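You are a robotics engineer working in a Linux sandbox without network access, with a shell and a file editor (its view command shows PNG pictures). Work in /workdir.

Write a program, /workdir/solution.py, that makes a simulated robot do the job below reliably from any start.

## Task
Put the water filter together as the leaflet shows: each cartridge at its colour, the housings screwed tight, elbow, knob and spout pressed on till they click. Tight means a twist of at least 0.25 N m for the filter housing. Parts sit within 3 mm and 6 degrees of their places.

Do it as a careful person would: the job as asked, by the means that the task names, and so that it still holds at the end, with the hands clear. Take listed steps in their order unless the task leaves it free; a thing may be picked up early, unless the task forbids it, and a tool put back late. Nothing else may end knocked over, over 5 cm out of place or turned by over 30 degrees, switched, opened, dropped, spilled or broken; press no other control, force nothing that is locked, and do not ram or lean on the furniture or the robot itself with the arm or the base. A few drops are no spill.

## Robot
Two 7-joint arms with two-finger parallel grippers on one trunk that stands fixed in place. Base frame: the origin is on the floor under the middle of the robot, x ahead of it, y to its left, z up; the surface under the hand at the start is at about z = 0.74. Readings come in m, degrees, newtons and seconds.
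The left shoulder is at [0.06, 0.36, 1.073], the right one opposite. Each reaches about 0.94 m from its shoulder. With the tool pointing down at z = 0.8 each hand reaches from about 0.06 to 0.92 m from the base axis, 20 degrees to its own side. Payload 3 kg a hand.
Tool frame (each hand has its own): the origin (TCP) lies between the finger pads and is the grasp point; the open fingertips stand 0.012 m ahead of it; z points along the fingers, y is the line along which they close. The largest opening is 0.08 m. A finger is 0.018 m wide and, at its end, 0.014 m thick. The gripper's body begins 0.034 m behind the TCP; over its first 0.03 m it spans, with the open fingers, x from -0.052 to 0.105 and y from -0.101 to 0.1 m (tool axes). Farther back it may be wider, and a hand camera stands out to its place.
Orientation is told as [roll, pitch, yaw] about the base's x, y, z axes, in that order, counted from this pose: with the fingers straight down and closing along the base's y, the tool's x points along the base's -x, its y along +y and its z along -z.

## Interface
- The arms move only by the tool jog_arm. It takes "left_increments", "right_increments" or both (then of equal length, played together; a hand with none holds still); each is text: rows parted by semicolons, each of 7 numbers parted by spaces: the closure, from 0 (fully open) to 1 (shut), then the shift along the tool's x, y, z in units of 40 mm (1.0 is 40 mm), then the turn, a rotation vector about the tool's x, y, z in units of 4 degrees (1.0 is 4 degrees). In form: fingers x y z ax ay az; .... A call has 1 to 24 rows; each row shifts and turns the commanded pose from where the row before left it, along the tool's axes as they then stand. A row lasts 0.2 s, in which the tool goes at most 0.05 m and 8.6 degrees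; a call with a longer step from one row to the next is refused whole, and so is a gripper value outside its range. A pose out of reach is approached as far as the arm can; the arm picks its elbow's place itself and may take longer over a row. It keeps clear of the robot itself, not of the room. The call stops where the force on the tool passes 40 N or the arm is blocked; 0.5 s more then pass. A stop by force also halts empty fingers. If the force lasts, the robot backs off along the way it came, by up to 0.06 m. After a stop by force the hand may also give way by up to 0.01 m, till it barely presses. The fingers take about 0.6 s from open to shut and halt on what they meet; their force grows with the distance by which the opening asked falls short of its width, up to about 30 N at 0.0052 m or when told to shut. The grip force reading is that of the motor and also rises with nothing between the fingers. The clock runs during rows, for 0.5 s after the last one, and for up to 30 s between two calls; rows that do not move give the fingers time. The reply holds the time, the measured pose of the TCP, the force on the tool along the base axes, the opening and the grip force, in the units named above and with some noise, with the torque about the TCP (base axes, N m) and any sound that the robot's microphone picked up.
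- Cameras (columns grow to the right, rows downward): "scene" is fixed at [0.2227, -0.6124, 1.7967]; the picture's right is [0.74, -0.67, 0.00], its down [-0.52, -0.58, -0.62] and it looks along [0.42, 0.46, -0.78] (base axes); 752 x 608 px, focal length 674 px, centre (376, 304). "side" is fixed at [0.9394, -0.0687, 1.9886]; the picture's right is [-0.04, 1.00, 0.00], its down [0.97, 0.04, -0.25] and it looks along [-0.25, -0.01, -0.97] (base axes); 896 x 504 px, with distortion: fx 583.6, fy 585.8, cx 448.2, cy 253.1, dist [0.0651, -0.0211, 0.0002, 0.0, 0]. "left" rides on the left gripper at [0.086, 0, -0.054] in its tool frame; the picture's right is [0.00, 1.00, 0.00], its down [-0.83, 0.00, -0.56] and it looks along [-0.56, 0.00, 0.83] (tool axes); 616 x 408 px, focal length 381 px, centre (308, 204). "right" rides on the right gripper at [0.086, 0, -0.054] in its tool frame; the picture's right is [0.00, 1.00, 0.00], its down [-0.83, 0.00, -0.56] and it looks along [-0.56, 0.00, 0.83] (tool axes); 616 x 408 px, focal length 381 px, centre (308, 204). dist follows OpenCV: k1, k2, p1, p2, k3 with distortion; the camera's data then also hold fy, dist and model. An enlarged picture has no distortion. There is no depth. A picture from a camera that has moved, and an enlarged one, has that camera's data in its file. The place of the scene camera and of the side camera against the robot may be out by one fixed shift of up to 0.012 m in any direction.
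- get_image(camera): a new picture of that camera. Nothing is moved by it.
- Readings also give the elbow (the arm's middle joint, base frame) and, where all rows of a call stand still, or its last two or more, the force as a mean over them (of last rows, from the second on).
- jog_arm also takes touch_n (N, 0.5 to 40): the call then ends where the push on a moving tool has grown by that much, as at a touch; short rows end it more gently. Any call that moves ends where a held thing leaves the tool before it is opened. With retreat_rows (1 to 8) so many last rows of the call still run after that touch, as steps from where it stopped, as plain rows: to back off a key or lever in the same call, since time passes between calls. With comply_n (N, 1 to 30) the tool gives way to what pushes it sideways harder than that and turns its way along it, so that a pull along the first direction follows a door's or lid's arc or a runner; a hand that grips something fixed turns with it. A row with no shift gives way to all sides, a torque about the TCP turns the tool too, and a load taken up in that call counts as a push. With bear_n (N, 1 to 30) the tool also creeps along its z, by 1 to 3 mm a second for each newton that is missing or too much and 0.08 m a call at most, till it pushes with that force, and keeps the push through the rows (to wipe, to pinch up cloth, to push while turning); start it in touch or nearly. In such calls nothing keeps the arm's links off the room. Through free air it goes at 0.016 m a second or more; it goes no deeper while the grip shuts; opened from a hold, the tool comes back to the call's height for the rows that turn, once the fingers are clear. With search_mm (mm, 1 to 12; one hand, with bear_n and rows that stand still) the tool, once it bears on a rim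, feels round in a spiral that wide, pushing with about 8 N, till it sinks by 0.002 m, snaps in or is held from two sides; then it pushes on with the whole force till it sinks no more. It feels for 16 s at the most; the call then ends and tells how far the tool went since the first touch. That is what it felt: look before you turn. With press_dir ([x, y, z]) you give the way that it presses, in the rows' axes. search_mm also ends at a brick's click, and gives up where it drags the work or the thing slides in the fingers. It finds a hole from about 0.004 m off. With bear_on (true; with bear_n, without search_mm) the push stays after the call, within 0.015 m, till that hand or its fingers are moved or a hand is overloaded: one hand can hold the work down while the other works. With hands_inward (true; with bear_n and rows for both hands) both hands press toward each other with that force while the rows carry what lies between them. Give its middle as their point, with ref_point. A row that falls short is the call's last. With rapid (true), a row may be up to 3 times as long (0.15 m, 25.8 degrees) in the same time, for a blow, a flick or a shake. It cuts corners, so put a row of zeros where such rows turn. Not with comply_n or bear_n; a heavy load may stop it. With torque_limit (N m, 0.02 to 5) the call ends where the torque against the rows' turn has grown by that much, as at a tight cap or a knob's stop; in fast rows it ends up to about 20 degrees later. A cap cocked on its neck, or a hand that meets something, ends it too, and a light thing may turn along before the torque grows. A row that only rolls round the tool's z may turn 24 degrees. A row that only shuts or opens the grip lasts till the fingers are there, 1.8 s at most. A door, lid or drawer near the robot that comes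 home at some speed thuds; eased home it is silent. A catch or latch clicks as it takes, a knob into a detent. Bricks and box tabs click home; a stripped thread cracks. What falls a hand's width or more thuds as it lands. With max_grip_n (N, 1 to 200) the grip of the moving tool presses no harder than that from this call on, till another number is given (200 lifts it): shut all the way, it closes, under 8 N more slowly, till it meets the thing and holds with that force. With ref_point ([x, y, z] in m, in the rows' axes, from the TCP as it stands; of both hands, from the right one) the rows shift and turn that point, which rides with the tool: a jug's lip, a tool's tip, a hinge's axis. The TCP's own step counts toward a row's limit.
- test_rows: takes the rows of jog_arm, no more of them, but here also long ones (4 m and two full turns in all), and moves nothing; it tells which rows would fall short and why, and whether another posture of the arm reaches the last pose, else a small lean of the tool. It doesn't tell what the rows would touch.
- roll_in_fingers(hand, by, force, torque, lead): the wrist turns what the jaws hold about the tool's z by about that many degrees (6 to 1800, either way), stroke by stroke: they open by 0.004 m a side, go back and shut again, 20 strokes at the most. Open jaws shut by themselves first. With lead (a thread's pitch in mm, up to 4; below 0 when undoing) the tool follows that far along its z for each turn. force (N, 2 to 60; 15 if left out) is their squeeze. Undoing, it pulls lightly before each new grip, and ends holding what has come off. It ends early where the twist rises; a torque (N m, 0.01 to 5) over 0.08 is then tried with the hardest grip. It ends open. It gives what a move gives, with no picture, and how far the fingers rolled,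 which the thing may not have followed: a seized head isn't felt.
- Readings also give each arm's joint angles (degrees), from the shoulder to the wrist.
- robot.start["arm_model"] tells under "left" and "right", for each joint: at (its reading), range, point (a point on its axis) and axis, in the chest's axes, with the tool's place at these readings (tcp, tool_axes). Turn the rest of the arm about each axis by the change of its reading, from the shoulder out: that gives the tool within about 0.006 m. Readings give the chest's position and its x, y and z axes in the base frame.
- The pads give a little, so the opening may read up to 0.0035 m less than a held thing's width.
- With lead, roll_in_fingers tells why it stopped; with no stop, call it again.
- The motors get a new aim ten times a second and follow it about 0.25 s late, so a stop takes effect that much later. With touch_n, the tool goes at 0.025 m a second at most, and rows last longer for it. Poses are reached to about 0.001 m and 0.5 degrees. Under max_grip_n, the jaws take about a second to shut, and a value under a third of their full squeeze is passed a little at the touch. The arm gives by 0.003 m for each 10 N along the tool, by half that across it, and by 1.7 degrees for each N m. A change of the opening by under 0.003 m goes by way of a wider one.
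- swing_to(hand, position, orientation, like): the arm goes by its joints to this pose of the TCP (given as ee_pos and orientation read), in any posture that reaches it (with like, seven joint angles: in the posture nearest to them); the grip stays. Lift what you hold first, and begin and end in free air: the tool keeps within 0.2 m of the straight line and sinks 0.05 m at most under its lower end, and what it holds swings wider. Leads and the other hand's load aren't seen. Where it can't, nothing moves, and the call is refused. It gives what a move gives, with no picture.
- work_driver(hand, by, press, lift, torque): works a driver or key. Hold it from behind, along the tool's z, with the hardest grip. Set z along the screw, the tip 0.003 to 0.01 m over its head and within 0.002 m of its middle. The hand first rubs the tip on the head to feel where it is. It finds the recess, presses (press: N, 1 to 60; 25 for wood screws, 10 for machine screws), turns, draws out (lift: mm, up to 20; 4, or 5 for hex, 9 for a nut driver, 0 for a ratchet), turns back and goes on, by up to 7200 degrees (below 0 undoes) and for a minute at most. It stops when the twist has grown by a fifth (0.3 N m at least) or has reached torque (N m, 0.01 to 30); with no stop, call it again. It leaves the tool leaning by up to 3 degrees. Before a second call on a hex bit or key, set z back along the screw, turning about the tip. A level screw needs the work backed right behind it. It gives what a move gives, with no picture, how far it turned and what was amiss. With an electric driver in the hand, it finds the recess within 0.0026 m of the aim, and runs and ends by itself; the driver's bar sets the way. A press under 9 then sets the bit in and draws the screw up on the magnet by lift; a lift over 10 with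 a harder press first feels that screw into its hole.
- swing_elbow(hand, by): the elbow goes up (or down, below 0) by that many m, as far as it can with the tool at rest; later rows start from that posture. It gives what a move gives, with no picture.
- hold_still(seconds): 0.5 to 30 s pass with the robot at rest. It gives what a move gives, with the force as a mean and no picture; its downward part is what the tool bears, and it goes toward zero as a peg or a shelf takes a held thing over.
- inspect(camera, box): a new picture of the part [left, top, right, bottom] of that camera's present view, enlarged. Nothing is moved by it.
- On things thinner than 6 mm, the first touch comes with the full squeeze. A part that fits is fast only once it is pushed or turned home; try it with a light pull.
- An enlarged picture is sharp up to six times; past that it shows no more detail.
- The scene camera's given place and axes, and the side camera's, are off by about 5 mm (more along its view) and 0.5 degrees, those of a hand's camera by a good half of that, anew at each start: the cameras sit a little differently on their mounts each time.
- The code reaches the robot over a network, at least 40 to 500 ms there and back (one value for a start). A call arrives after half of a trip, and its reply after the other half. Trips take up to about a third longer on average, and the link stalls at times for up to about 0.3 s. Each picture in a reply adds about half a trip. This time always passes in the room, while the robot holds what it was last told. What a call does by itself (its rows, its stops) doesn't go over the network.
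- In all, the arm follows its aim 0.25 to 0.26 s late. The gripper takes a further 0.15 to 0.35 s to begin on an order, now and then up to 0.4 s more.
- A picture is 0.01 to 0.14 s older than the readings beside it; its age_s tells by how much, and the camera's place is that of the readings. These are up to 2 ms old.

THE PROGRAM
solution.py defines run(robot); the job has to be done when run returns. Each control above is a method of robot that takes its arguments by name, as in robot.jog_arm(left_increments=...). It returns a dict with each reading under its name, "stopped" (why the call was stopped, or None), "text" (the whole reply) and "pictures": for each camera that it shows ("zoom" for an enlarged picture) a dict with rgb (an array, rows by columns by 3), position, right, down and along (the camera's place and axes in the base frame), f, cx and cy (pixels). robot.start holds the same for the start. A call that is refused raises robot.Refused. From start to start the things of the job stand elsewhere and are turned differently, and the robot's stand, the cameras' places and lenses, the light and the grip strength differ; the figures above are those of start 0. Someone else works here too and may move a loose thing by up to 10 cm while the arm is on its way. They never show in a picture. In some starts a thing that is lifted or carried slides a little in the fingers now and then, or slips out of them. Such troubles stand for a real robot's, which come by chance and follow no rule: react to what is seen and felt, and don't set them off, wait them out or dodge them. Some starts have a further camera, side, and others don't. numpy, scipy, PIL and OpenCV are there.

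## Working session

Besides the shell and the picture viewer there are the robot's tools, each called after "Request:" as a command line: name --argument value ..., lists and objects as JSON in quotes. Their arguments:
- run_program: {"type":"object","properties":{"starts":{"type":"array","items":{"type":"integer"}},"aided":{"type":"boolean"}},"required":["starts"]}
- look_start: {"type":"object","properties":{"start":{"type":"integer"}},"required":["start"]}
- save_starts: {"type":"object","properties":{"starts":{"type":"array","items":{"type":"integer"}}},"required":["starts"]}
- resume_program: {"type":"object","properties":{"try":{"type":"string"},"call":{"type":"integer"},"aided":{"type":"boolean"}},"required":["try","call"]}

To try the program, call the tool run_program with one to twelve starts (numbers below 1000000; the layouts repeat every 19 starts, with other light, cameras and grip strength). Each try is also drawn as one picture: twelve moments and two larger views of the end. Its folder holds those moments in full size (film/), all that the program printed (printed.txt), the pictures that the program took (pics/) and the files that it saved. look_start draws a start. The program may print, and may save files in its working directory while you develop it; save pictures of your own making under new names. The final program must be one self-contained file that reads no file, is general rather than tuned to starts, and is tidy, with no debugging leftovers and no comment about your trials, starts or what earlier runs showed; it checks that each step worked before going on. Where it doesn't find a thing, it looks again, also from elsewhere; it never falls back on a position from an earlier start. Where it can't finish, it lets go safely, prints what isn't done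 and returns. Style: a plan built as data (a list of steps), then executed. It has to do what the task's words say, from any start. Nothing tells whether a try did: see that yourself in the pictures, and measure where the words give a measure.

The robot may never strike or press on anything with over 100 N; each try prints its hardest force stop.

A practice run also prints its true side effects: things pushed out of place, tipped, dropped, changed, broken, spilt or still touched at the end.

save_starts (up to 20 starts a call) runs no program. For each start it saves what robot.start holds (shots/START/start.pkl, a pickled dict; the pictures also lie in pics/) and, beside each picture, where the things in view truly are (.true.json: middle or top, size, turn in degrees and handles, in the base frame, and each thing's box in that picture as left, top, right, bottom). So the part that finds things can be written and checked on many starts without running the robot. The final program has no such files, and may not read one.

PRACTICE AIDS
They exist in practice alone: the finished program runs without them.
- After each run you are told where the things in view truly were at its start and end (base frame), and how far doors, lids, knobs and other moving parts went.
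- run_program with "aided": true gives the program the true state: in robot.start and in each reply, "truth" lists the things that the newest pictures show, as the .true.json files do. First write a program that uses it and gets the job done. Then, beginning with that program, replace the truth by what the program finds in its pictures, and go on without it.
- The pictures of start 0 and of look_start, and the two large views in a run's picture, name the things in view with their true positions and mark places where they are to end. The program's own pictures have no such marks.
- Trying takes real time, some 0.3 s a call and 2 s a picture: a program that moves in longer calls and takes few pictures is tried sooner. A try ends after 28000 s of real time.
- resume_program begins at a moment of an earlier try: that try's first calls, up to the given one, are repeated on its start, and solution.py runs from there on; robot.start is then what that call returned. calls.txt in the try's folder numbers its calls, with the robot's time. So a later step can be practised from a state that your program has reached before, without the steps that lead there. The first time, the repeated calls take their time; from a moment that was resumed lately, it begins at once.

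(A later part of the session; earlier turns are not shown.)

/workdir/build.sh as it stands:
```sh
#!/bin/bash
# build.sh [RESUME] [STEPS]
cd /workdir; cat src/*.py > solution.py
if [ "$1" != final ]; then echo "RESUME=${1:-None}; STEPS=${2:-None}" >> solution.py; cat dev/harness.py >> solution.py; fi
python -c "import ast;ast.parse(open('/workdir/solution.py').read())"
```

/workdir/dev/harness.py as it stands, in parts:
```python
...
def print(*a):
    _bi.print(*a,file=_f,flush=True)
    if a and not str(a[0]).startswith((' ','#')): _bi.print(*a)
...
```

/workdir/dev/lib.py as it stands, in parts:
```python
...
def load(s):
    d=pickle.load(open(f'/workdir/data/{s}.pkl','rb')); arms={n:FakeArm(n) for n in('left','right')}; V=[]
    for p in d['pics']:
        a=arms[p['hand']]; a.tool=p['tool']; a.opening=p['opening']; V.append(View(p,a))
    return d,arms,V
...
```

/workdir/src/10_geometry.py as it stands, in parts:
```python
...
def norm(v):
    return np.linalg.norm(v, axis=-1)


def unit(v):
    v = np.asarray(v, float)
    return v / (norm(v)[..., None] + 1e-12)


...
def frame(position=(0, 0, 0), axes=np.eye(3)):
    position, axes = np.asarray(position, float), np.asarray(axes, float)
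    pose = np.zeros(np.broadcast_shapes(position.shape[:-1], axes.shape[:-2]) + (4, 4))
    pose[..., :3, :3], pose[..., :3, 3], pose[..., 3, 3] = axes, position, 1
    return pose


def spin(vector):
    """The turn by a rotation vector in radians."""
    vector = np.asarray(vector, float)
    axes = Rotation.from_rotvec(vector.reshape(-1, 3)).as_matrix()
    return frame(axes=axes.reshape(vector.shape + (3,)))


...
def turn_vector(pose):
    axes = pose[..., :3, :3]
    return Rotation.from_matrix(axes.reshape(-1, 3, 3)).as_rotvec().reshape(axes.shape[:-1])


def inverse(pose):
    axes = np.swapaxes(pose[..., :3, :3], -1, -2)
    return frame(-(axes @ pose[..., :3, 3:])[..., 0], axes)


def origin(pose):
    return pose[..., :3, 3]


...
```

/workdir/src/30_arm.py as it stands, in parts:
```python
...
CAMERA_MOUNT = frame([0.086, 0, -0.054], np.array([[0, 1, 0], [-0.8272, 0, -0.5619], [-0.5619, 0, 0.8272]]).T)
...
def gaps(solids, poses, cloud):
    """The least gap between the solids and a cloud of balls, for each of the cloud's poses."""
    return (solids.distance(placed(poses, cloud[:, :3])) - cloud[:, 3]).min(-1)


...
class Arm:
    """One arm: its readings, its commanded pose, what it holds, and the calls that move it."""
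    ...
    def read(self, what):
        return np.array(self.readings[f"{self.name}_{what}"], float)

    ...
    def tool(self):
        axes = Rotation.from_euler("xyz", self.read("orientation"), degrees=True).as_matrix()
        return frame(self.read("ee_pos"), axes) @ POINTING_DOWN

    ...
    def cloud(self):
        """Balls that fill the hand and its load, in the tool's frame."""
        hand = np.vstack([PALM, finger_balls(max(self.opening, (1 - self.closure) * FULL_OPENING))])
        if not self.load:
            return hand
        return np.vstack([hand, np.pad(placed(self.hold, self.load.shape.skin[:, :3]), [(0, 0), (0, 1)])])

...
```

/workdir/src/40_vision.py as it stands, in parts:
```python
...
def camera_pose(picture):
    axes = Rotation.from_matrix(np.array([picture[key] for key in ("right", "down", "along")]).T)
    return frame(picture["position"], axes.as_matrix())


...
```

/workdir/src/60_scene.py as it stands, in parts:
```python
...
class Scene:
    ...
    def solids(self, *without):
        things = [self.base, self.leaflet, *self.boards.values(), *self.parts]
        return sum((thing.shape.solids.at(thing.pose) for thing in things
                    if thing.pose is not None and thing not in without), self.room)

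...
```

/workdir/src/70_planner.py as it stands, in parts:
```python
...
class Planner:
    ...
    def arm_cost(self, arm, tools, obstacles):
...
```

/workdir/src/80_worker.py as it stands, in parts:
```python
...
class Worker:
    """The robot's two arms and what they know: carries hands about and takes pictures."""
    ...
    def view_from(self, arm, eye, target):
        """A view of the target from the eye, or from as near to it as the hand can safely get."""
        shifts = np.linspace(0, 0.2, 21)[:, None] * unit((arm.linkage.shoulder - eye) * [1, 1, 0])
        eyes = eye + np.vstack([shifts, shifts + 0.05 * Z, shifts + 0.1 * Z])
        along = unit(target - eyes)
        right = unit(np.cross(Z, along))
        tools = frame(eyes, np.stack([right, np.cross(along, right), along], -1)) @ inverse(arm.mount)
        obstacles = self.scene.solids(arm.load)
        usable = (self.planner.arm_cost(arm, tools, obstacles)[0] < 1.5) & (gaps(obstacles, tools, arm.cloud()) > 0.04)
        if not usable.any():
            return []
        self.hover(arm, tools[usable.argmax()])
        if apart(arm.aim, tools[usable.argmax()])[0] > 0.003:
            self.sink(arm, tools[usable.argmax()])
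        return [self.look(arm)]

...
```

```bash
cd /workdir; cat runs/011_start6/log.txt | cut -c1-260 | head -12; cd dev; python - <<'E'
from lib import *
st=pickle.load(open(f'/workdir/shots/6/start.pkl','rb')); rob=types.SimpleNamespace(start=st)
w=Worker(rob); arm=w.arms[0]
eye=np.array([.42,.1,1.19]); target=np.array([.7,.1,.76])
shifts = np.linspace(0, 0.2, 21)[:, None] * unit((arm.linkage.shoulder - eye) * [1, 1, 0])
eyes = eye + np.vstack([shifts, shifts + 0.05 * Z, shifts + 0.1 * Z])
along = unit(target - eyes)
right = unit(np.cross(Z, along))
tools = frame(eyes, np.stack([right, np.cross(along, right), along], -1)) @ inverse(arm.mount)
ob=w.scene.solids(None)
print(w.planner.arm_cost(arm, tools, ob)[0][:4],gaps(ob, tools, arm.cloud())[:4]); print(tools[0], ob.boxes)
E
```

```text
   1 t1 jog_a l (1, '0.00')  [666.6 137.1 993.4] [0.0, 0.0, 0.0] F [-0.1, 0.22, -0.07] M [0.01, -0.02, 0.04] w 0.0798 
   2 t4 jog_a l (11, '0.00')  [ 350.4  400.7 1120.2] [-0.1, -0.1, 0.0] F [0.7, 0.0, -0.2] M [0.02, 0.03, -0.02] w 0.0798 
   3 t5 jog_a l (1, '0.00')  [ 350.4  400.7 1120.2] [0.0, 0.0, 0.0] F [0.19, 0.02, 0.25] M [-0.01, 0.01, 0.0] w 0.0798 
   4 t6 jog_a r (1, '0.00')  [ 545.2 -313.  1084.1] [0.0, 0.0, 0.0] F [-0.03, -0.01, 0.03] M [0.0, -0.04, 0.01] w 0.0799 
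   5 t8 jog_a r (6, '0.00')  [ 350.3 -400.3 1122.2] [0.0, -0.1, 0.0] F [0.0, 0.6, 0.2] M [0.0, -0.01, 0.02] w 0.0799 
   6 t8 jog_a r (1, '0.00')  [ 350.6 -400.3 1122.1] [0.0, 0.0, 0.0] F [-0.2, 0.66, 0.03] M [-0.03, 0.0, 0.01] w 0.0799 
   7 t10 hold_ r  {'seconds': 1} [ 350.7 -400.2 1122. ] [0.0, 0.0, 0.0] F [0.08, -0.03, 0.04] M [0.01, -0.01, -0.01] w 0.0799 
   8 get_image left  pic 1
   9 get_image right  pic 2
CRASH Traceback (most recent call last):
  File "solution.py", line 1827, in run
    try: _run(P)
[3.64159825e-05 3.61727273e-06 4.05516363e-06 3.27127142e-05] [0.038 0.038 0.038 0.038]
[[-0.99980577  0.         -0.01949028  0.50493082]
 [ 0.          1.          0.          0.1       ]
 [ 0.01949028  0.         -0.99980577  1.13433432]
 [ 0.          0.          0.          1.        ]] [(array([[1.  , 0.  , 0.  , 1.  ],
       [0.  , 1.  , 0.  , 0.  ],
       [0.  , 0.  , 1.  , 0.37],
       [0.  , 0.  , 0.  , 1.  ]]), array([1.  , 2.  , 0.37]))]
```

```bash
cd /workdir; sed -i 's/arm.cloud()) > 0.04)/arm.cloud()) > 0.035)/' src/80_worker.py; ./build.sh
```

```text
(no output)
```

Request:
run_program --starts '[6,2]' --aided true

```text
start 6: the program ran to its end; ended at 951 s after 648 calls; force stops 0; side effects: none; picture: runs/012_start6/film.png
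truly, at the start (base frame, m): sealing ring middle [0.616, 0.22, 0.76], turned 92.0 degrees; sediment cartridge middle [0.807, 0.386, 0.795], turned 85.0 degrees; sealing ring middle [0.711, 0.223, 0.76], turned 92.0 degrees; carbon cartridge middle [0.579, 0.376, 0.795], turned -91.0 degrees; sealing ring middle [0.806, 0.226, 0.76], turned 92.0 degrees; mineral cartridge middle [0.68, 0.366, 0.795], turned 167.0 degrees; thimble strainer middle [0.601, -0.46, 0.762], turned 24.0 degrees; filter housing middle [0.647, -0.372, 0.802], turned -99.0 degrees; filter housing middle [0.738, -0.535, 0.767], turned -168.0 degrees; filter housing middle [0.831, -0.428, 0.802], turned -166.0 degrees; inlet elbow middle [0.656, -0.256, 0.77], turned -158.0 degrees; tap knob middle [0.71, -0.237, 0.76], turned -79.0 degrees; swivel spout middle [0.854, -0.275, 0.758], turned -8.0 degrees; cartridge board middle [0.709, 0.278, 0.75], turned -88.0 degrees; water filter base middle [0.717, -0.022, 0.768], turned -90.0 degrees; housing board middle [0.711, -0.327, 0.754], turned -82.0 degrees
truly, at the end (base frame, m): sealing ring middle [0.745, -0.022, 0.776], turned -96.0 degrees; sediment cartridge middle [0.808, 0.387, 0.795], turned 85.0 degrees; sealing ring middle [0.745, 0.062, 0.776], turned -54.0 degrees; carbon cartridge middle [0.58, 0.379, 0.795], turned -91.0 degrees; sealing ring middle [0.745, 0.063, 0.781], turned -116.0 degrees; mineral cartridge middle [0.68, 0.368, 0.795], turned 166.0 degrees; thimble strainer middle [0.601, -0.46, 0.762], turned 24.0 degrees; filter housing middle [0.647, -0.372, 0.802], turned -99.0 degrees; filter housing middle [0.738, -0.535, 0.767], turned -168.0 degrees; filter housing middle [0.831, -0.428, 0.802], turned -166.0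 degrees; inlet elbow middle [0.656, -0.256, 0.77], turned -158.0 degrees; tap knob middle [0.71, -0.237, 0.76], turned -79.0 degrees; swivel spout middle [0.854, -0.275, 0.758], turned -8.0 degrees
sealing ring over the white neck: the fingers closed to 0.045 m on the ring
sealing ring over the white neck: the ring is not where it was
sealing ring over the white neck: the ring does not go onto its seat
sealing ring over the black neck: the ring is not where it was
sealing ring over the black neck: no ring is to be seen
sealing ring over the black neck: no ring is to be seen
sealing ring over the black neck: no ring is to be seen
sealing ring over the black neck: no ring is to be seen
sealing ring over the black neck: no ring is to be seen
sealing ring over the black neck: no ring is to be seen
sealing ring over the black neck: no ring is to be seen
Not done: sealing ring over the black neck; sealing ring over the blue neck; white cartridge at its colour; black cartridge at its colour; blue cartridge at its colour; housing screwed tight over the white cartridge; housing screwed tight over the black cartridge; housing screwed tight over the blue cartridge; strainer in the inlet; elbow clicked onto the inlet; knob clicked onto its stem; spout clicked onto its post

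start 2: the program ran to its end; ended at 499 s after 324 calls; force stops 0; side effects: none; picture: runs/012_start2/film.png
truly, at the start (base frame, m): sealing ring middle [0.574, 0.375, 0.76], turned 91.0 degrees; sediment cartridge middle [0.688, 0.541, 0.795], turned 106.0 degrees; sealing ring middle [0.669, 0.377, 0.76], turned 91.0 degrees; carbon cartridge middle [0.468, 0.393, 0.787], turned -70.0 degrees; sealing ring middle [0.764, 0.378, 0.76], turned 91.0 degrees; mineral cartridge middle [0.636, 0.436, 0.795], turned -173.0 degrees; thimble strainer middle [0.784, -0.161, 0.762], turned 140.0 degrees; filter housing middle [0.529, -0.238, 0.802], turned 10.0 degrees; filter housing middle [0.63, -0.368, 0.794], turned -82.0 degrees; filter housing middle [0.788, -0.269, 0.802], turned 33.0 degrees; inlet elbow middle [0.634, -0.104, 0.77], turned -91.0 degrees; tap knob middle [0.671, -0.184, 0.76], turned 39.0 degrees; swivel spout middle [0.825, -0.124, 0.753], turned -123.0 degrees; housing board middle [0.673, -0.167, 0.754], turned -91.0 degrees; water filter base middle [0.667, 0.128, 0.768], turned -90.0 degrees; cartridge board middle [0.669, 0.432, 0.75], turned -89.0 degrees
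truly, at the end (base frame, m): sealing ring middle [0.695, 0.042, 0.776], turned 168.0 degrees; sediment cartridge middle [0.695, 0.214, 0.821], turned -94.0 degrees; sealing ring middle [0.695, 0.213, 0.776], turned -171.0 degrees; carbon cartridge middle [0.695, 0.129, 0.821], turned -147.0 degrees; sealing ring middle [0.695, 0.128, 0.776], turned 51.0 degrees; mineral cartridge middle [0.695, 0.044, 0.821], turned 26.0 degrees; thimble strainer middle [0.784, -0.161, 0.762], turned 140.0 degrees; filter housing middle [0.529, -0.238, 0.802], turned 10.0 degrees; filter housing middle [0.63, -0.368, 0.794], turned -82.0 degrees; filter housing middle [0.788, -0.269, 0.802], turned 33.0 degrees; inlet elbow middle [0.634, -0.104, 0.77], turned -91.0 degrees; tap knob middle [0.671, -0.184, 0.76], turned 39.0 degrees; swivel spout middle [0.825, -0.124, 0.753], turned -123.0 degrees; lemon curd jar middle [0.442, -0.622, 0.775], turned -90.0 degrees
sealing ring over the white neck: reaching for the ring: None
sealing ring over the black neck: reaching for the ring: None
blue cartridge at its colour: reaching for the blue cartridge: None
blue cartridge at its colour: reaching for the blue cartridge: None
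housing screwed tight over the white cartridge: reaching for the housing: None
housing screwed tight over the white cartridge: reaching for the housing: None
housing screwed tight over the white cartridge: reaching for the housing: None
housing screwed tight over the white cartridge: reaching for the housing: None
housing screwed tight over the white cartridge: reaching for the housing: None
housing screwed tight over the white cartridge: reaching for the housing: None
housing screwed tight over the white cartridge: reaching for the housing: None
housing screwed tight over the white cartridge: reaching for the housing: None
Not done: housing screwed tight over the white cartridge; housing screwed tight over the black cartridge; housing screwed tight over the blue cartridge; strainer in the inlet; elbow clicked onto the inlet; knob clicked onto its stem; spout clicked onto its post
```

```bash
cd /workdir; grep -n "STEP\|END\|lens" runs/012_start2/log.txt runs/012_start6/log.txt | cut -c1-200; awk '/STEP 0/,/STEP 1 /' runs/012_start2/log.txt | cut -c1-290
```

```text
runs/012_start2/log.txt:58:# lens [ 0.9 -2.6 -1.7] [-0.1  0.1 -0. ] [ 86.3   0.3 -53.7]
runs/012_start2/log.txt:59:# lens [-0.9 -3.3 -0.3] [-0.2  0.1 -0.1] [ 86.    0.5 -55.4]
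runs/012_start2/log.txt:60:# STEP 0 sealing ring over the white neck at call 44 real 87s cpu 35s
runs/012_start2/log.txt:107:# STEP 1 sealing ring over the black neck at call 79 real 149s cpu 36s
runs/012_start2/log.txt:153:# STEP 2 sealing ring over the blue neck at call 113 real 195s cpu 38s
runs/012_start2/log.txt:185:# STEP 3 white cartridge at its colour at call 136 real 235s cpu 39s
runs/012_start2/log.txt:219:# STEP 4 black cartridge at its colour at call 161 real 290s cpu 40s
runs/012_start2/log.txt:286:# STEP 5 blue cartridge at its colour at call 211 real 388s cpu 43s
runs/012_start2/log.txt:345:# STEP 6 housing screwed tight over the white cartridge at call 255 real 476s cpu 46s
runs/012_start2/log.txt:440:# END real 592s cpu 54s pics 78
runs/012_start6/log.txt:59:# lens [0.1 1.  3.2] [-0.1 -0.2  0.1] [ 86.5  -0.2 -53.8]
runs/012_start6/log.txt:60:# lens [-1.9 -3.2  2. ] [-0.2 -0.  -0.1] [ 86.8   0.4 -55.4]
runs/012_start6/log.txt:61:# STEP 0 sealing ring over the white neck at call 45 real 83s cpu 33s
runs/012_start6/log.txt:176:# STEP 1 sealing ring over the black neck at call 131 real 240s cpu 38s
runs/012_start6/log.txt:709:# END real 1072s cpu 125s pics 266
# STEP 0 sealing ring over the white neck at call 44 real 87s cpu 35s
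# LEG ring [668.9 376.9 760.7] tilt 0 -> home left p0 a-10 t10 r-20/-10 c0.5
   45 t93 jog_a r (6, '0.00')  [ 351.4 -403.7 1122.4] [0.1, 0.1, -0.2] F [0.5, -0.7, -0.1] M [-0.05, -0.01, 0.0] w 0.08 
   46 t94 jog_a r (1, '0.00')  [ 351.4 -403.5 1122.4] [0.0, 0.0, -0.2] F [0.09, 0.13, -0.36] M [0.01, 0.06, 0.01] w 0.08 
   47 t97 jog_a l (11, '0.00')  [678.3 375.7 889.4] [0.3, 10.0, -19.8] F [-0.8, 1.0, -0.9] M [0.0, 0.0, 0.04] w 0.0801 
   48 get_image left  pic 20
   49 t100 jog_a l (9, '0.00')  [675.9 374.3 811.7] [0.3, 9.9, -19.8] F [-0.2, 0.21, -0.54] M [0.0, -0.01, 0.0] w 0.0801 
   50 inspect left [167.0, 152.0, 440.0, 333.0] pic 21
# watch ring [669.4 377.3 758.4] err [0.4 0.3 0.7] tilt 0.0/0 hd -0/91.0
   51 t102 jog_a l (3, '0.15')  [674.6 374.6 806.3] [0.0, 10.2, -19.8] F [-0.05, 0.07, -0.31] M [0.02, -0.01, -0.01] w 0.0679 
   52 t104 jog_a l (2, '0.15') {'touch_n': 8} [667.5 374.5 766.6] [0.0, 10.2, -19.8] F [0.2, 0.1, 0.0] M [0.02, -0.03, 0.02] w 0.0679 
sealing ring over the white neck: reaching for the ring: None
   53 t105 jog_a l (1, '0.00')  [667.4 374.5 766.7] [0.3, 9.9, -19.8] F [0.23, -0.09, -0.21] M [0.0, 0.01, 0.0] w 0.08 
   54 t107 jog_a l (4, '0.00')  [677.6 374.4 811.4] [0.3, 9.9, -19.8] F [0.0, -1.1, -0.1] M [0.0, 0.07, 0.0] w 0.08 
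# LEG ring [669.4 377.3 760.7] tilt 0 -> home left p0 a-20 t20 r-110/-10 c0.7
   55 t108 jog_a l (2, '0.00')  [676.9 375.3 892.6] [0.1, 10.0, -19.8] F [0.5, -0.1, -0.4] M [0.0, 0.01, -0.03] w 0.08 
   56 t111 jog_a l (13, '0.00')  [663.5 361.7 891.9] [0.1, 19.9, -110.0] F [0.4, 0.7, 0.5] M [-0.01, 0.03, 0.02] w 0.08 
   57 get_image left  pic 22
   58 t114 jog_a l (9, '0.00')  [662.  362.4 808.5] [0.1, 19.9, -109.9] F [0.04, 0.02, -0.37] M [0.02, -0.02, 0.01] w 0.08 
   59 inspect left [165.0, 150.0, 453.0, 341.0] pic 23
# watch ring [669.1 376.5 758.4] err [ 0.1 -0.5  0.7] tilt 0.0/0 hd -0/91.0
   60 t116 jog_a l (3, '0.15')  [662.4 363.6 804.7] [0.1, 19.9, -109.9] F [0.3, 0.2, 0.1] M [0.02, -0.02, -0.02] w 0.0681 
   61 t118 jog_a l (2, '0.15') {'touch_n': 8} [667.4 375.3 766.4] [0.1, 19.9, -109.9] F [0.2, 0.1, -0.4] M [0.02, 0.04, 0.02] w 0.0681 
   62 t120 jog_a l (1, '1.00') {'max_grip_n': 200} [667.4 375.3 766.5] [0.1, 19.9, -109.9] F [0.19, -0.28, 0.02] M [-0.01, -0.02, -0.02] w 0.0543 
   63 t121 jog_a l (3, '1.00')  [667.6 375.4 797.1] [0.1, 19.9, -109.9] F [-0.2, 0.2, -0.9] M [-0.02, 0.02, 0.01] w 0.0543 
   64 t123 jog_a l (3, '1.00')  [667.4 374.3 893.9] [0.1, 19.9, -109.9] F [-0.2, -0.3, -0.2] M [-0.03, 0.03, 0.01] w 0.0543 
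   65 t126 jog_a l (15, '1.00')  [695.6 214.1 892.6] [-0.3, 20.1, -10.2] F [0.3, 0.0, 0.7] M [0.01, -0.02, 0.0] w 0.0543 
   66 get_image left  pic 24
# load ring dtool [-0.4  0.4 -0.4] [0.1 0.2 0.1] sup 0.64 err [ 0.5  0.6 -0.9] tilt 0.6/0 hd 100/-171.0
# base True [0.4 0.1 0.1] 0.16 sup 0.84 err [ 0.1  2.4 17.2] tilt 0.2/0 hd 0/-90.0
   67 t128 jog_a l (2, '1.00')  [695.7 214.  892.5] [0.0, 19.7, -10.1] F [-0.9, -0.2, -0.3] M [0.0, 0.01, -0.02] w 0.0543 
   68 t130 jog_a l (8, '1.00')  [697.5 213.7 823.6] [0.0, 19.7, -10.1] F [0.06, 0.09, -0.12] M [-0.02, -0.01, 0.01] w 0.0543 
   69 inspect left [137.0, 186.0, 472.0, 408.0] pic 25
# load ring dtool [ 0.2  0.1 -0.2] [-0.   0.2 -0. ] sup 0.67 err [ 0.4  0.4 -1.7] tilt 0.2/1 hd 100/-171.0
# base True [0.1 0.2 0. ] 0.31 sup 0.73 err [ 0.2  2.6 17.2] tilt 0.2/0 hd 0/-90.0
   70 t132 jog_a l (4, '1.00')  [697.5 213.4 802. ] [0.0, 19.7, -10.1] F [-0.02, 0.07, 0.06] M [-0.02, -0.01, -0.02] w 0.0543 
   71 t133 jog_a l (2, '1.00')  [696.2 213.9 803.4] [0.0, 19.7, -10.1] F [-0.5, -0.8, -0.5] M [-0.02, 0.01, 0.0] w 0.0543 
   72 t134 jog_a l (2, '1.00')  [695.4 213.4 804.3] [0.0, 19.6, -10.1] F [-0.4, 0.1, 0.3] M [0.01, -0.01, -0.04] w 0.0543 
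   73 t135 jog_a l (2, '1.00')  [696.2 213.9 804.1] [0.0, 19.7, -10.1] F [-0.6, 0.4, 0.5] M [-0.01, 0.0, 0.05] w 0.0543 
   74 t136 jog_a l (2, '1.00')  [696.6 212.6 803.9] [0.0, 19.7, -10.1] F [0.6, -0.2, -0.3] M [-0.05, 0.0, 0.0] w 0.0543 
   75 t138 jog_a l (1, '1.00') {'touch_n': 5} [696.9 213.3 788.6] [0.0, 19.7, -10.1] F [-0.7, -0.7, -0.2] M [-0.03, 0.03, 0.02] w 0.0543 ["stopped in row 1 (left hand): the force on the tool changed by as much as was asked; the commanded pose now lies on the row's line, as far along as th"
   76 t139 jog_a l (1, '0.17')  [696.8 213.2 788.8] [-0.4, 19.4, -10.3] F [0.03, -0.08, 0.79] M [0.04, 0.02, 0.02] w 0.0663 
   77 t141 jog_a l (4, '0.17')  [712.1 210.  830.9] [-0.5, 19.4, -10.3] F [-0.8, 0.8, 0.7] M [0.03, 0.0, -0.01] w 0.0663 
   78 t142 jog_a l (3, '0.00')  [712.1 210.1 831. ] [-0.4, 19.4, -10.3] F [-0.15, 0.21, -0.25] M [-0.01, -0.02, 0.02] w 0.0801 
   79 inspect left [163.0, 148.0, 452.0, 339.0] pic 26
# watch ring [695.2 213.6 774.5] err [0.2 0.6 0.9] tilt 0.6/0 hd 100/-171.0
# carried ring [ 0.4  0.7 34.3] True
# STEP 1 sealing ring over the black neck at call 79 real 149s cpu 36s
```

```bash
cd /workdir/dev; cat > t1.py <<'E'
from lib import *
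np.set_printoptions(precision=2,suppress=True,linewidth=200)
start,tape=pickle.load(open('/workdir/runs/012_start2/tape.pkl','rb'))
rob=types.SimpleNamespace(start=start); rd=dict(start); A={n:Arm(rob,n,rd) for n in('left','right')}
cmd={n:A[n].tool for n in A}
for i,(name,k,r) in enumerate(tape[:115],1):
    if name in('get_image','inspect'):
        a=A[k['camera']]; p=list(r['pictures'].values())[0]; m=inverse(a.tool)@camera_pose(p)
        if i>44: print(i,'   pic',origin(m)*1e3,np.degrees(turn_vector(inverse(CAMERA_MOUNT)@m)))
        continue
    h='left' if 'left_increments' in k else 'right'
    a=A[h]; before=a.tool; rd.update(r)
    if name!='jog_arm': continue
    D=np.eye(4)
    for row in k[h+'_increments'].split(';'):
        v=np.array(row.split(),float); D=D@frame(v[1:4]*.04)@spin(np.radians(v[4:]*4))
    cmd[h]=cmd[h]@D
    e=lambda P:np.r_[(origin(a.tool)-origin(P))*1e3,np.degrees(turn_vector(a.tool@inverse(P)))]
    if h=='left': print(i,'vs integrated',e(cmd[h]),'vs last measured',e(before@D),'|D|',np.round(norm(origin(D))*1e3,1),a.read('joint angles'))
    if r['stopped']: cmd[h]=a.tool
E
python t1.py
```

```text
1 vs integrated [ 0.1 -0.2  0.   0.   0.   0. ] vs last measured [ 0.1 -0.2  0.   0.   0.   0. ] |D| 0.0 [ 10.5 -11.2   6.5 139.2   1.6  52.   15.9]
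2 vs integrated [-2.5 -0.2 -0.4  0.  -0.1  0. ] vs last measured [-2.6 -0.  -0.4  0.  -0.1  0. ] |D| 252.9 [  1.  -50.7  -7.  153.6  -5.5  76.9  -2.2]
3 vs integrated [-2.6  0.3 -0.5  0.   0.   0. ] vs last measured [-0.1  0.5 -0.1  0.   0.1  0. ] |D| 0.0 [  1.  -50.7  -7.1 153.6  -5.6  76.9  -2.2]
10 vs integrated [ 2.53  1.97 -2.77 -0.02  0.01  0.06] vs last measured [ 4.51  1.5  -2.07 -0.02  0.01 -0.04] |D| 338.1 [ 12.1  -7.3  16.9 117.4   2.8  70.6  28. ]
12 vs integrated [ 2.17  2.59 -3.92 -0.12 -0.09  0.06] vs last measured [-0.23  0.68 -1.12 -0.1  -0.1   0.  ] |D| 136.7 [  8.4 -24.8   8.5 134.9   4.2  70.7  14.8]
14 vs integrated [ 0.35  1.19 -2.58 -0.    0.11 -0.15] vs last measured [-2.3  -1.    0.98  0.12  0.2  -0.21] |D| 273.0 [  9.8  11.9  12.8 138.3 -40.9  15.2  60.2]
16 vs integrated [ 0.77  0.88 -0.19 -0.16 -0.09 -0.05] vs last measured [ 0.11 -0.16  2.53 -0.16 -0.21  0.09] |D| 115.1 [-17.3  13.4  32.  125.4  -4.5  38.7 -38.5]
18 vs integrated [-1.04  1.96 -1.95 -0.1  -0.17  0.12] vs last measured [-1.7   1.07 -2.05  0.07 -0.07  0.17] |D| 89.7 [  1.7  33.2  24.   88.4 -12.   78.4   7.9]
20 vs integrated [ 0.07  1.19 -1.6  -0.19 -0.05 -0.05] vs last measured [ 2.03 -0.96  0.81 -0.09  0.12 -0.17] |D| 265.3 [ -7.4  -3.2  10.8 112.7  -0.3  69.9  70.3]
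22 vs integrated [-1.71  2.3  -2.56 -0.12 -0.07  0.14] vs last measured [-1.91  1.22 -0.52  0.07 -0.02  0.19] |D| 149.1 [-15.2  12.    5.   95.6  -1.1  80.9  -1.2]
24 vs integrated [-0.86  0.8  -0.79  0.18  0.1   0.01] vs last measured [ 0.88 -1.47  1.81  0.3   0.17 -0.13] |D| 19.2 [-20.8   5.    7.6 106.5   3.7  67.8 -80.4]
26 vs integrated [ 0.57  0.38 -3.5  -0.11 -0.3   0.08] vs last measured [ 1.41 -0.34 -3.14 -0.29 -0.4   0.07] |D| 306.9 [-31.4 -49.   10.9 152.6   6.8  79.8 -23.4]
47 vs integrated [ 0.92  1.93 -3.51  0.28 -0.1   0.15] vs last measured [-0.2   1.92 -1.46  0.39  0.1   0.17] |D| 420.7 [-21.8  31.8  23.9 102.8 -18.8  58.6  -8.6]
48    pic [ 86.28   0.29 -54.14] [-0.07  0.03 -0.06]
49 vs integrated [-1.48  0.53 -0.29  0.24 -0.19  0.15] vs last measured [-2.54 -1.79  3.22 -0.03 -0.09  0.  ] |D| 80.9 [-19.5  39.3  20.8 103.2 -22.1  50.9  -6.2]
50    pic [ 86.28   0.53 -53.66] [-0.    0.01 -0.03]
51 vs integrated [-2.44  0.1  -0.77  0.07  0.19  0.2 ] vs last measured [-0.97 -0.45 -0.48 -0.17  0.39  0.05] |D| 5.0 [-19.5  39.9  20.7 103.  -22.   50.9  -6.4]
52 vs integrated [-3.01 -2.38 -1.08  0.07  0.19  0.2 ] vs last measured [-0.44 -2.5  -0.33  0.    0.    0.  ] |D| 40.0 [-18.5  43.5  19.  103.5 -23.6  46.8  -5.2]
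53 vs integrated [-3.11 -2.38 -0.98  0.25 -0.19  0.15] vs last measured [-0.1   0.    0.1   0.18 -0.38 -0.05] |D| 0.0 [-18.4  43.3  18.8 103.9 -23.8  46.2  -4.9]
54 vs integrated [-0.25  0.19 -0.6   0.25 -0.19  0.15] vs last measured [3.   2.74 0.37 0.   0.   0.  ] |D| 45.0 [-19.   39.4  20.2 102.8 -21.6  50.9  -6.5]
55 vs integrated [-0.95  1.09 -0.92  0.1  -0.03  0.19] vs last measured [-0.43  1.25 -0.32 -0.15  0.16  0.03] |D| 81.5 [-22.3  31.3  24.4 103.2 -18.6  58.8  -8.7]
56 vs integrated [ 0.22  1.12 -1.62 -0.12 -0.05 -0.03] vs last measured [ 1.12  0.07 -0.67 -0.22 -0.02 -0.22] |D| 19.9 [-25.   25.2  29.4 117.2 -47.4  44.2 -72.8]
57    pic [ 86.16  -0.04 -54.  ] [-0.03 -0.04 -0.03]
58 vs integrated [-1.28  1.82 -1.15 -0.12 -0.05  0.07] vs last measured [-1.57  0.88  0.47  0.   -0.    0.1 ] |D| 83.9 [-22.   35.3  24.9 114.9 -57.5  39.5 -64.2]
59    pic [ 86.44  -0.06 -53.68] [-0.04 -0.05  0.02]
60 vs integrated [-1.25  2.23 -0.24 -0.13 -0.06  0.07] vs last measured [ 0.03  0.43  0.92 -0.   -0.01  0.  ] |D| 4.8 [-21.9  35.8  24.5 114.7 -57.9  39.2 -64. ]
61 vs integrated [-0.93  1.08 -0.95 -0.13 -0.06  0.07] vs last measured [ 0.3  -1.08 -0.69  0.    0.    0.  ] |D| 40.0 [-20.5  41.   21.4 111.7 -61.4  36.9 -62. ]
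62 vs integrated [-0.93  1.08 -0.85 -0.13 -0.06  0.07] vs last measured [0.  0.  0.1 0.  0.  0. ] |D| 0.0 [-20.5  41.   21.4 111.7 -61.4  36.9 -62. ]
63 vs integrated [-0.73  1.18 -0.25 -0.13 -0.06  0.07] vs last measured [0.23 0.03 0.6  0.   0.   0.  ] |D| 30.0 [-21.8  37.1  23.3 113.5 -58.2  38.5 -64.8]
64 vs integrated [-0.93  0.08  0.32 -0.13 -0.06  0.07] vs last measured [-0.11 -1.31  0.57  0.    0.    0.  ] |D| 96.2 [-27.4  25.8  30.7 116.5 -48.   44.5 -73.7]
65 vs integrated [-0.92  0.72 -0.98 -0.17  0.1  -0.21] vs last measured [-0.18  0.61 -1.69 -0.04  0.15 -0.28] |D| 163.3 [ -5.4  44.6  24.4  80.3 -15.   79.   11. ]
66    pic [ 86.     0.4  -53.72] [ 0.01 -0.03  0.01]
67 vs integrated [-0.57  0.81 -1.08 -0.02 -0.08 -0.  ] vs last measured [ 0.35  0.08 -0.1   0.15 -0.17  0.21] |D| 0.3 [ -5.3  44.3  24.3  80.8 -15.2  78.3  11.2]
68 vs integrated [ 1.23  0.51 -1.55 -0.02 -0.08 -0.  ] vs last measured [ 1.71 -0.28 -0.47  0.    0.    0.  ] |D| 68.4 [ -4.   50.4  22.3  80.5 -16.6  72.5  11.6]
69    pic [ 86.38   0.22 -53.72] [-0.02 -0.03  0.03]
70 vs integrated [ 1.32  0.12 -1.94  0.04  0.1  -0.  ] vs last measured [ 0.06 -0.38 -0.38  0.06  0.17  0.  ] |D| 21.2 [ -3.5  52.5  21.7  80.1 -17.   70.8  11.6]
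71 vs integrated [ 1.08  0.71 -2.08  0.08  0.17 -0.  ] vs last measured [-0.24  0.6  -0.15  0.03  0.08 -0.  ] |D| 1.9 [ -3.6  52.2  21.8  80.5 -17.   70.7  11.6]
72 vs integrated [ 0.31  0.71 -1.61  0.09  0.15 -0.  ] vs last measured [-0.78 -0.01  0.48  0.02 -0.02 -0.  ] |D| 0.7 [ -3.6  51.9  21.8  80.8 -16.9  70.6  11.7]
73 vs integrated [ 0.49  1.3  -1.51  0.13  0.25 -0.  ] vs last measured [ 0.18  0.59  0.1   0.04  0.1  -0.  ] |D| 0.7 [ -3.6  52.1  21.8  80.5 -16.9  70.8  11.6]
74 vs integrated [ 0.91  0.5  -1.58  0.16  0.32 -0.  ] vs last measured [ 0.42 -0.81 -0.07  0.03  0.08 -0.  ] |D| 0.5 [ -3.5  52.2  21.8  80.4 -16.9  70.8  11.7]
75 vs integrated [ 1.21  1.2   6.12  0.16  0.32 -0.  ] vs last measured [0.43 0.63 7.7  0.   0.   0.  ] |D| 23.0 [ -3.1  53.8  21.2  79.8 -17.1  69.7  11.7]
76 vs integrated [-0.1  -0.1   0.2  -0.42 -0.23 -0.07] vs last measured [-0.1  -0.1   0.2  -0.42 -0.23 -0.07] |D| 0.0 [ -3.4  53.5  21.4  80.3 -17.   69.2  11.5]
77 vs integrated [ 0.27 -0.64 -0.07 -0.52 -0.21 -0.03] vs last measured [ 0.54 -0.84 -0.34 -0.09  0.02  0.03] |D| 45.0 [ -2.7  52.3  21.7  75.5 -15.9  74.9  10.6]
78 vs integrated [ 0.27 -0.54  0.03 -0.42 -0.23 -0.07] vs last measured [ 0.    0.1   0.1   0.09 -0.02 -0.03] |D| 0.0 [ -2.7  52.3  21.7  75.5 -15.9  74.9  10.6]
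79    pic [ 86.18   0.09 -53.83] [ 0.   -0.06 -0.02]
80 vs integrated [ 0.17  0.36 -1.48 -0.04 -0.2  -0.  ] vs last measured [ 0.15  0.43 -1.51  0.39  0.03  0.07] |D| 63.5 [ -2.9  47.1  22.2  75.1 -14.5  80.5  10.3]
81 vs integrated [ 0.43 -3.17  0.22 -0.03 -0.17  0.07] vs last measured [ 0.26 -3.53  1.6   0.01  0.03  0.07] |D| 175.5 [-19.   45.8  25.1  79.5 -21.8  65.1 -29.5]
82    pic [ 86.18  -0.04 -54.12] [ 0.03 -0.01 -0.02]
83 vs integrated [-2.07 -1.27 -0.88  0.04 -0.09  0.17] vs last measured [-2.74  1.93 -1.1   0.06  0.08  0.1 ] |D| 80.1 [-17.7  52.4  22.5  80.1 -23.7  57.8 -28.4]
84    pic [ 86.51   0.42 -53.77] [-0.03 -0.02  0.03]
85 vs integrated [-3.18 -0.32 -0.57 -0.24 -0.44  0.14] vs last measured [-1.12  0.95  0.32 -0.27 -0.35 -0.03] |D| 8.4 [-20.8  49.4  23.2  88.8 -24.1  46.4 -28.1]
86 vs integrated [-4.28 -1.12 -2.77 -0.24 -0.44  0.14] vs last measured [-1.41 -0.63 -2.2   0.    0.    0.  ] |D| 40.0 [-19.5  53.8  21.5  87.4 -25.2  43.2 -27.5]
87 vs integrated [-4.28 -1.02 -2.77 -0.17 -0.37  0.14] vs last measured [0.   0.1  0.   0.06 0.08 0.  ] |D| 0.0 [-19.5  53.8  21.5  87.4 -25.2  43.2 -27.5]
88 vs integrated [-2.18 -1.82 -0.37 -0.24 -0.44  0.14] vs last measured [ 2.39 -0.94  2.4  -0.06 -0.08 -0.  ] |D| 45.0 [-20.4  48.8  23.   88.8 -23.4  46.8 -28.3]
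89 vs integrated [-4.08 -3.73 -0.01 -0.16 -0.51  0.04] vs last measured [-1.29 -2.22  0.37  0.08 -0.06 -0.1 ] |D| 79.1 [-22.9  41.1  26.7  90.1 -21.3  53.4 -29.3]
90 vs integrated [-2.68 -1.23 -0.01 -0.19 -0.3  -0.06] vs last measured [ 1.4   2.5   0.   -0.03  0.21 -0.1 ] |D| 0.0 [-28.8  43.9  34.3  89.  -28.   55.6 -76.1]
91    pic [ 86.61  -0.17 -53.7 ] [-0.05 -0.02 -0.08]
92 vs integrated [-2.78 -1.83 -0.37 -0.19 -0.3   0.04] vs last measured [-0.51 -0.34 -0.37  0.   -0.    0.1 ] |D| 79.1 [-27.1  51.6  31.7  88.1 -32.6  49.4 -73.8]
93    pic [ 86.61   0.08 -53.9 ] [-0.02 -0.05 -0.03]
94 vs integrated [-2.17 -1.26 -0.56 -0.18 -0.31  0.04] vs last measured [ 0.58  0.58 -0.19  0.01 -0.01 -0.  ] |D| 5.0 [-26.9  52.3  31.4  87.7 -32.7  49.2 -73.8]
95 vs integrated [-0.47 -1.65 -2.06 -0.18 -0.31  0.04] vs last measured [ 1.49 -0.26 -1.5   0.    0.    0.  ] |D| 40.0 [-25.1  56.9  29.3  85.3 -34.   46.5 -73.3]
96 vs integrated [-0.47 -1.45 -1.96 -0.18 -0.41  0.04] vs last measured [ 0.   0.2  0.1 -0.  -0.1  0. ] |D| 0.0 [-25.1  56.9  29.3  85.4 -34.1  46.4 -73.3]
97 vs integrated [-0.57 -1.45 -1.06 -0.18 -0.31  0.04] vs last measured [ 0.11 -0.1   0.9   0.    0.1  -0.  ] |D| 30.0 [-26.1  53.5  30.5  86.9 -32.7  48.4 -73.8]
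98 vs integrated [-1.87  1.15 -1.97 -0.18 -0.31  0.04] vs last measured [-0.8   2.3  -0.91  0.    0.    0.  ] |D| 94.2 [-28.8  44.3  34.1  88.7 -28.1  55.6 -76.2]
99 vs integrated [-6.45 -1.2   1.13  0.02 -0.35  0.29] vs last measured [-4.77 -2.31  2.68  0.2  -0.04  0.25] |D| 259.7 [-16.7  42.5  44.   97.2 -34.9  54.7 -88.8]
100    pic [ 87.01   0.2  -53.75] [-0.14 -0.05 -0.11]
101 vs integrated [-4.62 -0.63  0.53 -0.13 -0.55  0.1 ] vs last measured [ 1.83  0.58 -0.59 -0.15 -0.2  -0.19] |D| 1.0 [-16.9  42.6  44.   97.4 -34.8  54.1 -88.9]
102 vs integrated [-1.42 -0.03  0.27 -0.13 -0.55  0.1 ] vs last measured [ 2.55  0.75 -0.26  0.    0.    0.  ] |D| 67.3 [-14.5  49.6  40.5  95.9 -39.8  49.3 -86.6]
103    pic [ 86.4    0.05 -53.86] [-0.12 -0.03  0.02]
104 vs integrated [-0.97 -1.27  1.15 -0.11 -0.28  0.  ] vs last measured [ 0.25 -1.19  0.87  0.02  0.27 -0.1 ] |D| 20.9 [-13.3  51.7  39.1  95.  -40.9  48.  -86.1]
105 vs integrated [-1.14 -0.78  0.96 -0.28 -0.43  0.  ] vs last measured [-0.17  0.49 -0.18 -0.17 -0.16  0.  ] |D| 1.6 [-13.4  51.9  39.   95.  -40.9  47.9 -86.2]
106 vs integrated [-1.33 -0.7   1.1   0.05 -0.49 -0.  ] vs last measured [-0.19  0.08  0.14  0.33 -0.05 -0.  ] |D| 0.3 [-13.1  51.9  38.8  94.6 -40.9  48.5 -86.2]
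107 vs integrated [-1.64 -0.99  0.13 -0.38 -0.27  0.  ] vs last measured [-0.31 -0.29 -0.98 -0.43  0.21  0.  ] |D| 0.3 [-13.5  52.2  39.1  94.6 -40.5  48.3 -86.6]
108 vs integrated [-1.03 -0.6   0.35 -0.01 -0.4  -0.  ] vs last measured [ 0.61  0.38  0.23  0.37 -0.13 -0.  ] |D| 0.9 [-13.   52.   38.8  94.4 -40.9  48.6 -86.2]
109 vs integrated [-0.93 -1.1   5.85  0.11 -0.25 -0.  ] vs last measured [-0.06 -0.49  5.5   0.13  0.15 -0.  ] |D| 23.0 [-12.   53.7  37.5  93.6 -41.6  47.5 -85.9]
110 vs integrated [ 0.5   1.4  -0.1  -0.06 -0.08  0.  ] vs last measured [ 0.5   1.4  -0.1  -0.06 -0.08  0.  ] |D| 0.0 [-12.2  53.7  37.5  93.6 -41.6  47.4 -86.1]
111 vs integrated [-0.55  1.14 -0.5  -0.06 -0.08  0.  ] vs last measured [-0.99 -0.31 -0.4   0.    0.    0.  ] |D| 45.0 [-14.   49.   40.1  95.4 -38.8  50.4 -87.2]
112 vs integrated [-0.85  0.64 -0.1  -0.06 -0.08  0.  ] vs last measured [-0.3 -0.5  0.4  0.   0.   0. ] |D| 0.0 [-14.   48.9  40.1  95.4 -38.8  50.4 -87.2]
113    pic [ 86.49  -0.22 -53.65] [-0.13 -0.02 -0.01]
114 vs integrated [-2.05  2.24  1.59 -0.06 -0.08  0.  ] vs last measured [-1.12  1.53  1.69  0.    0.    0.  ] |D| 60.6 [-16.5  42.8  43.6  96.4 -34.7  55.1 -89.2]
115 vs integrated [-2.89 -1.2  -1.21  0.02 -0.1   0.2 ] vs last measured [-0.84 -3.44 -2.36  0.08 -0.02  0.2 ] |D| 276.0 [ -65.9   23.9   63.   133.5  -34.1   40.1 -147.6]
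```

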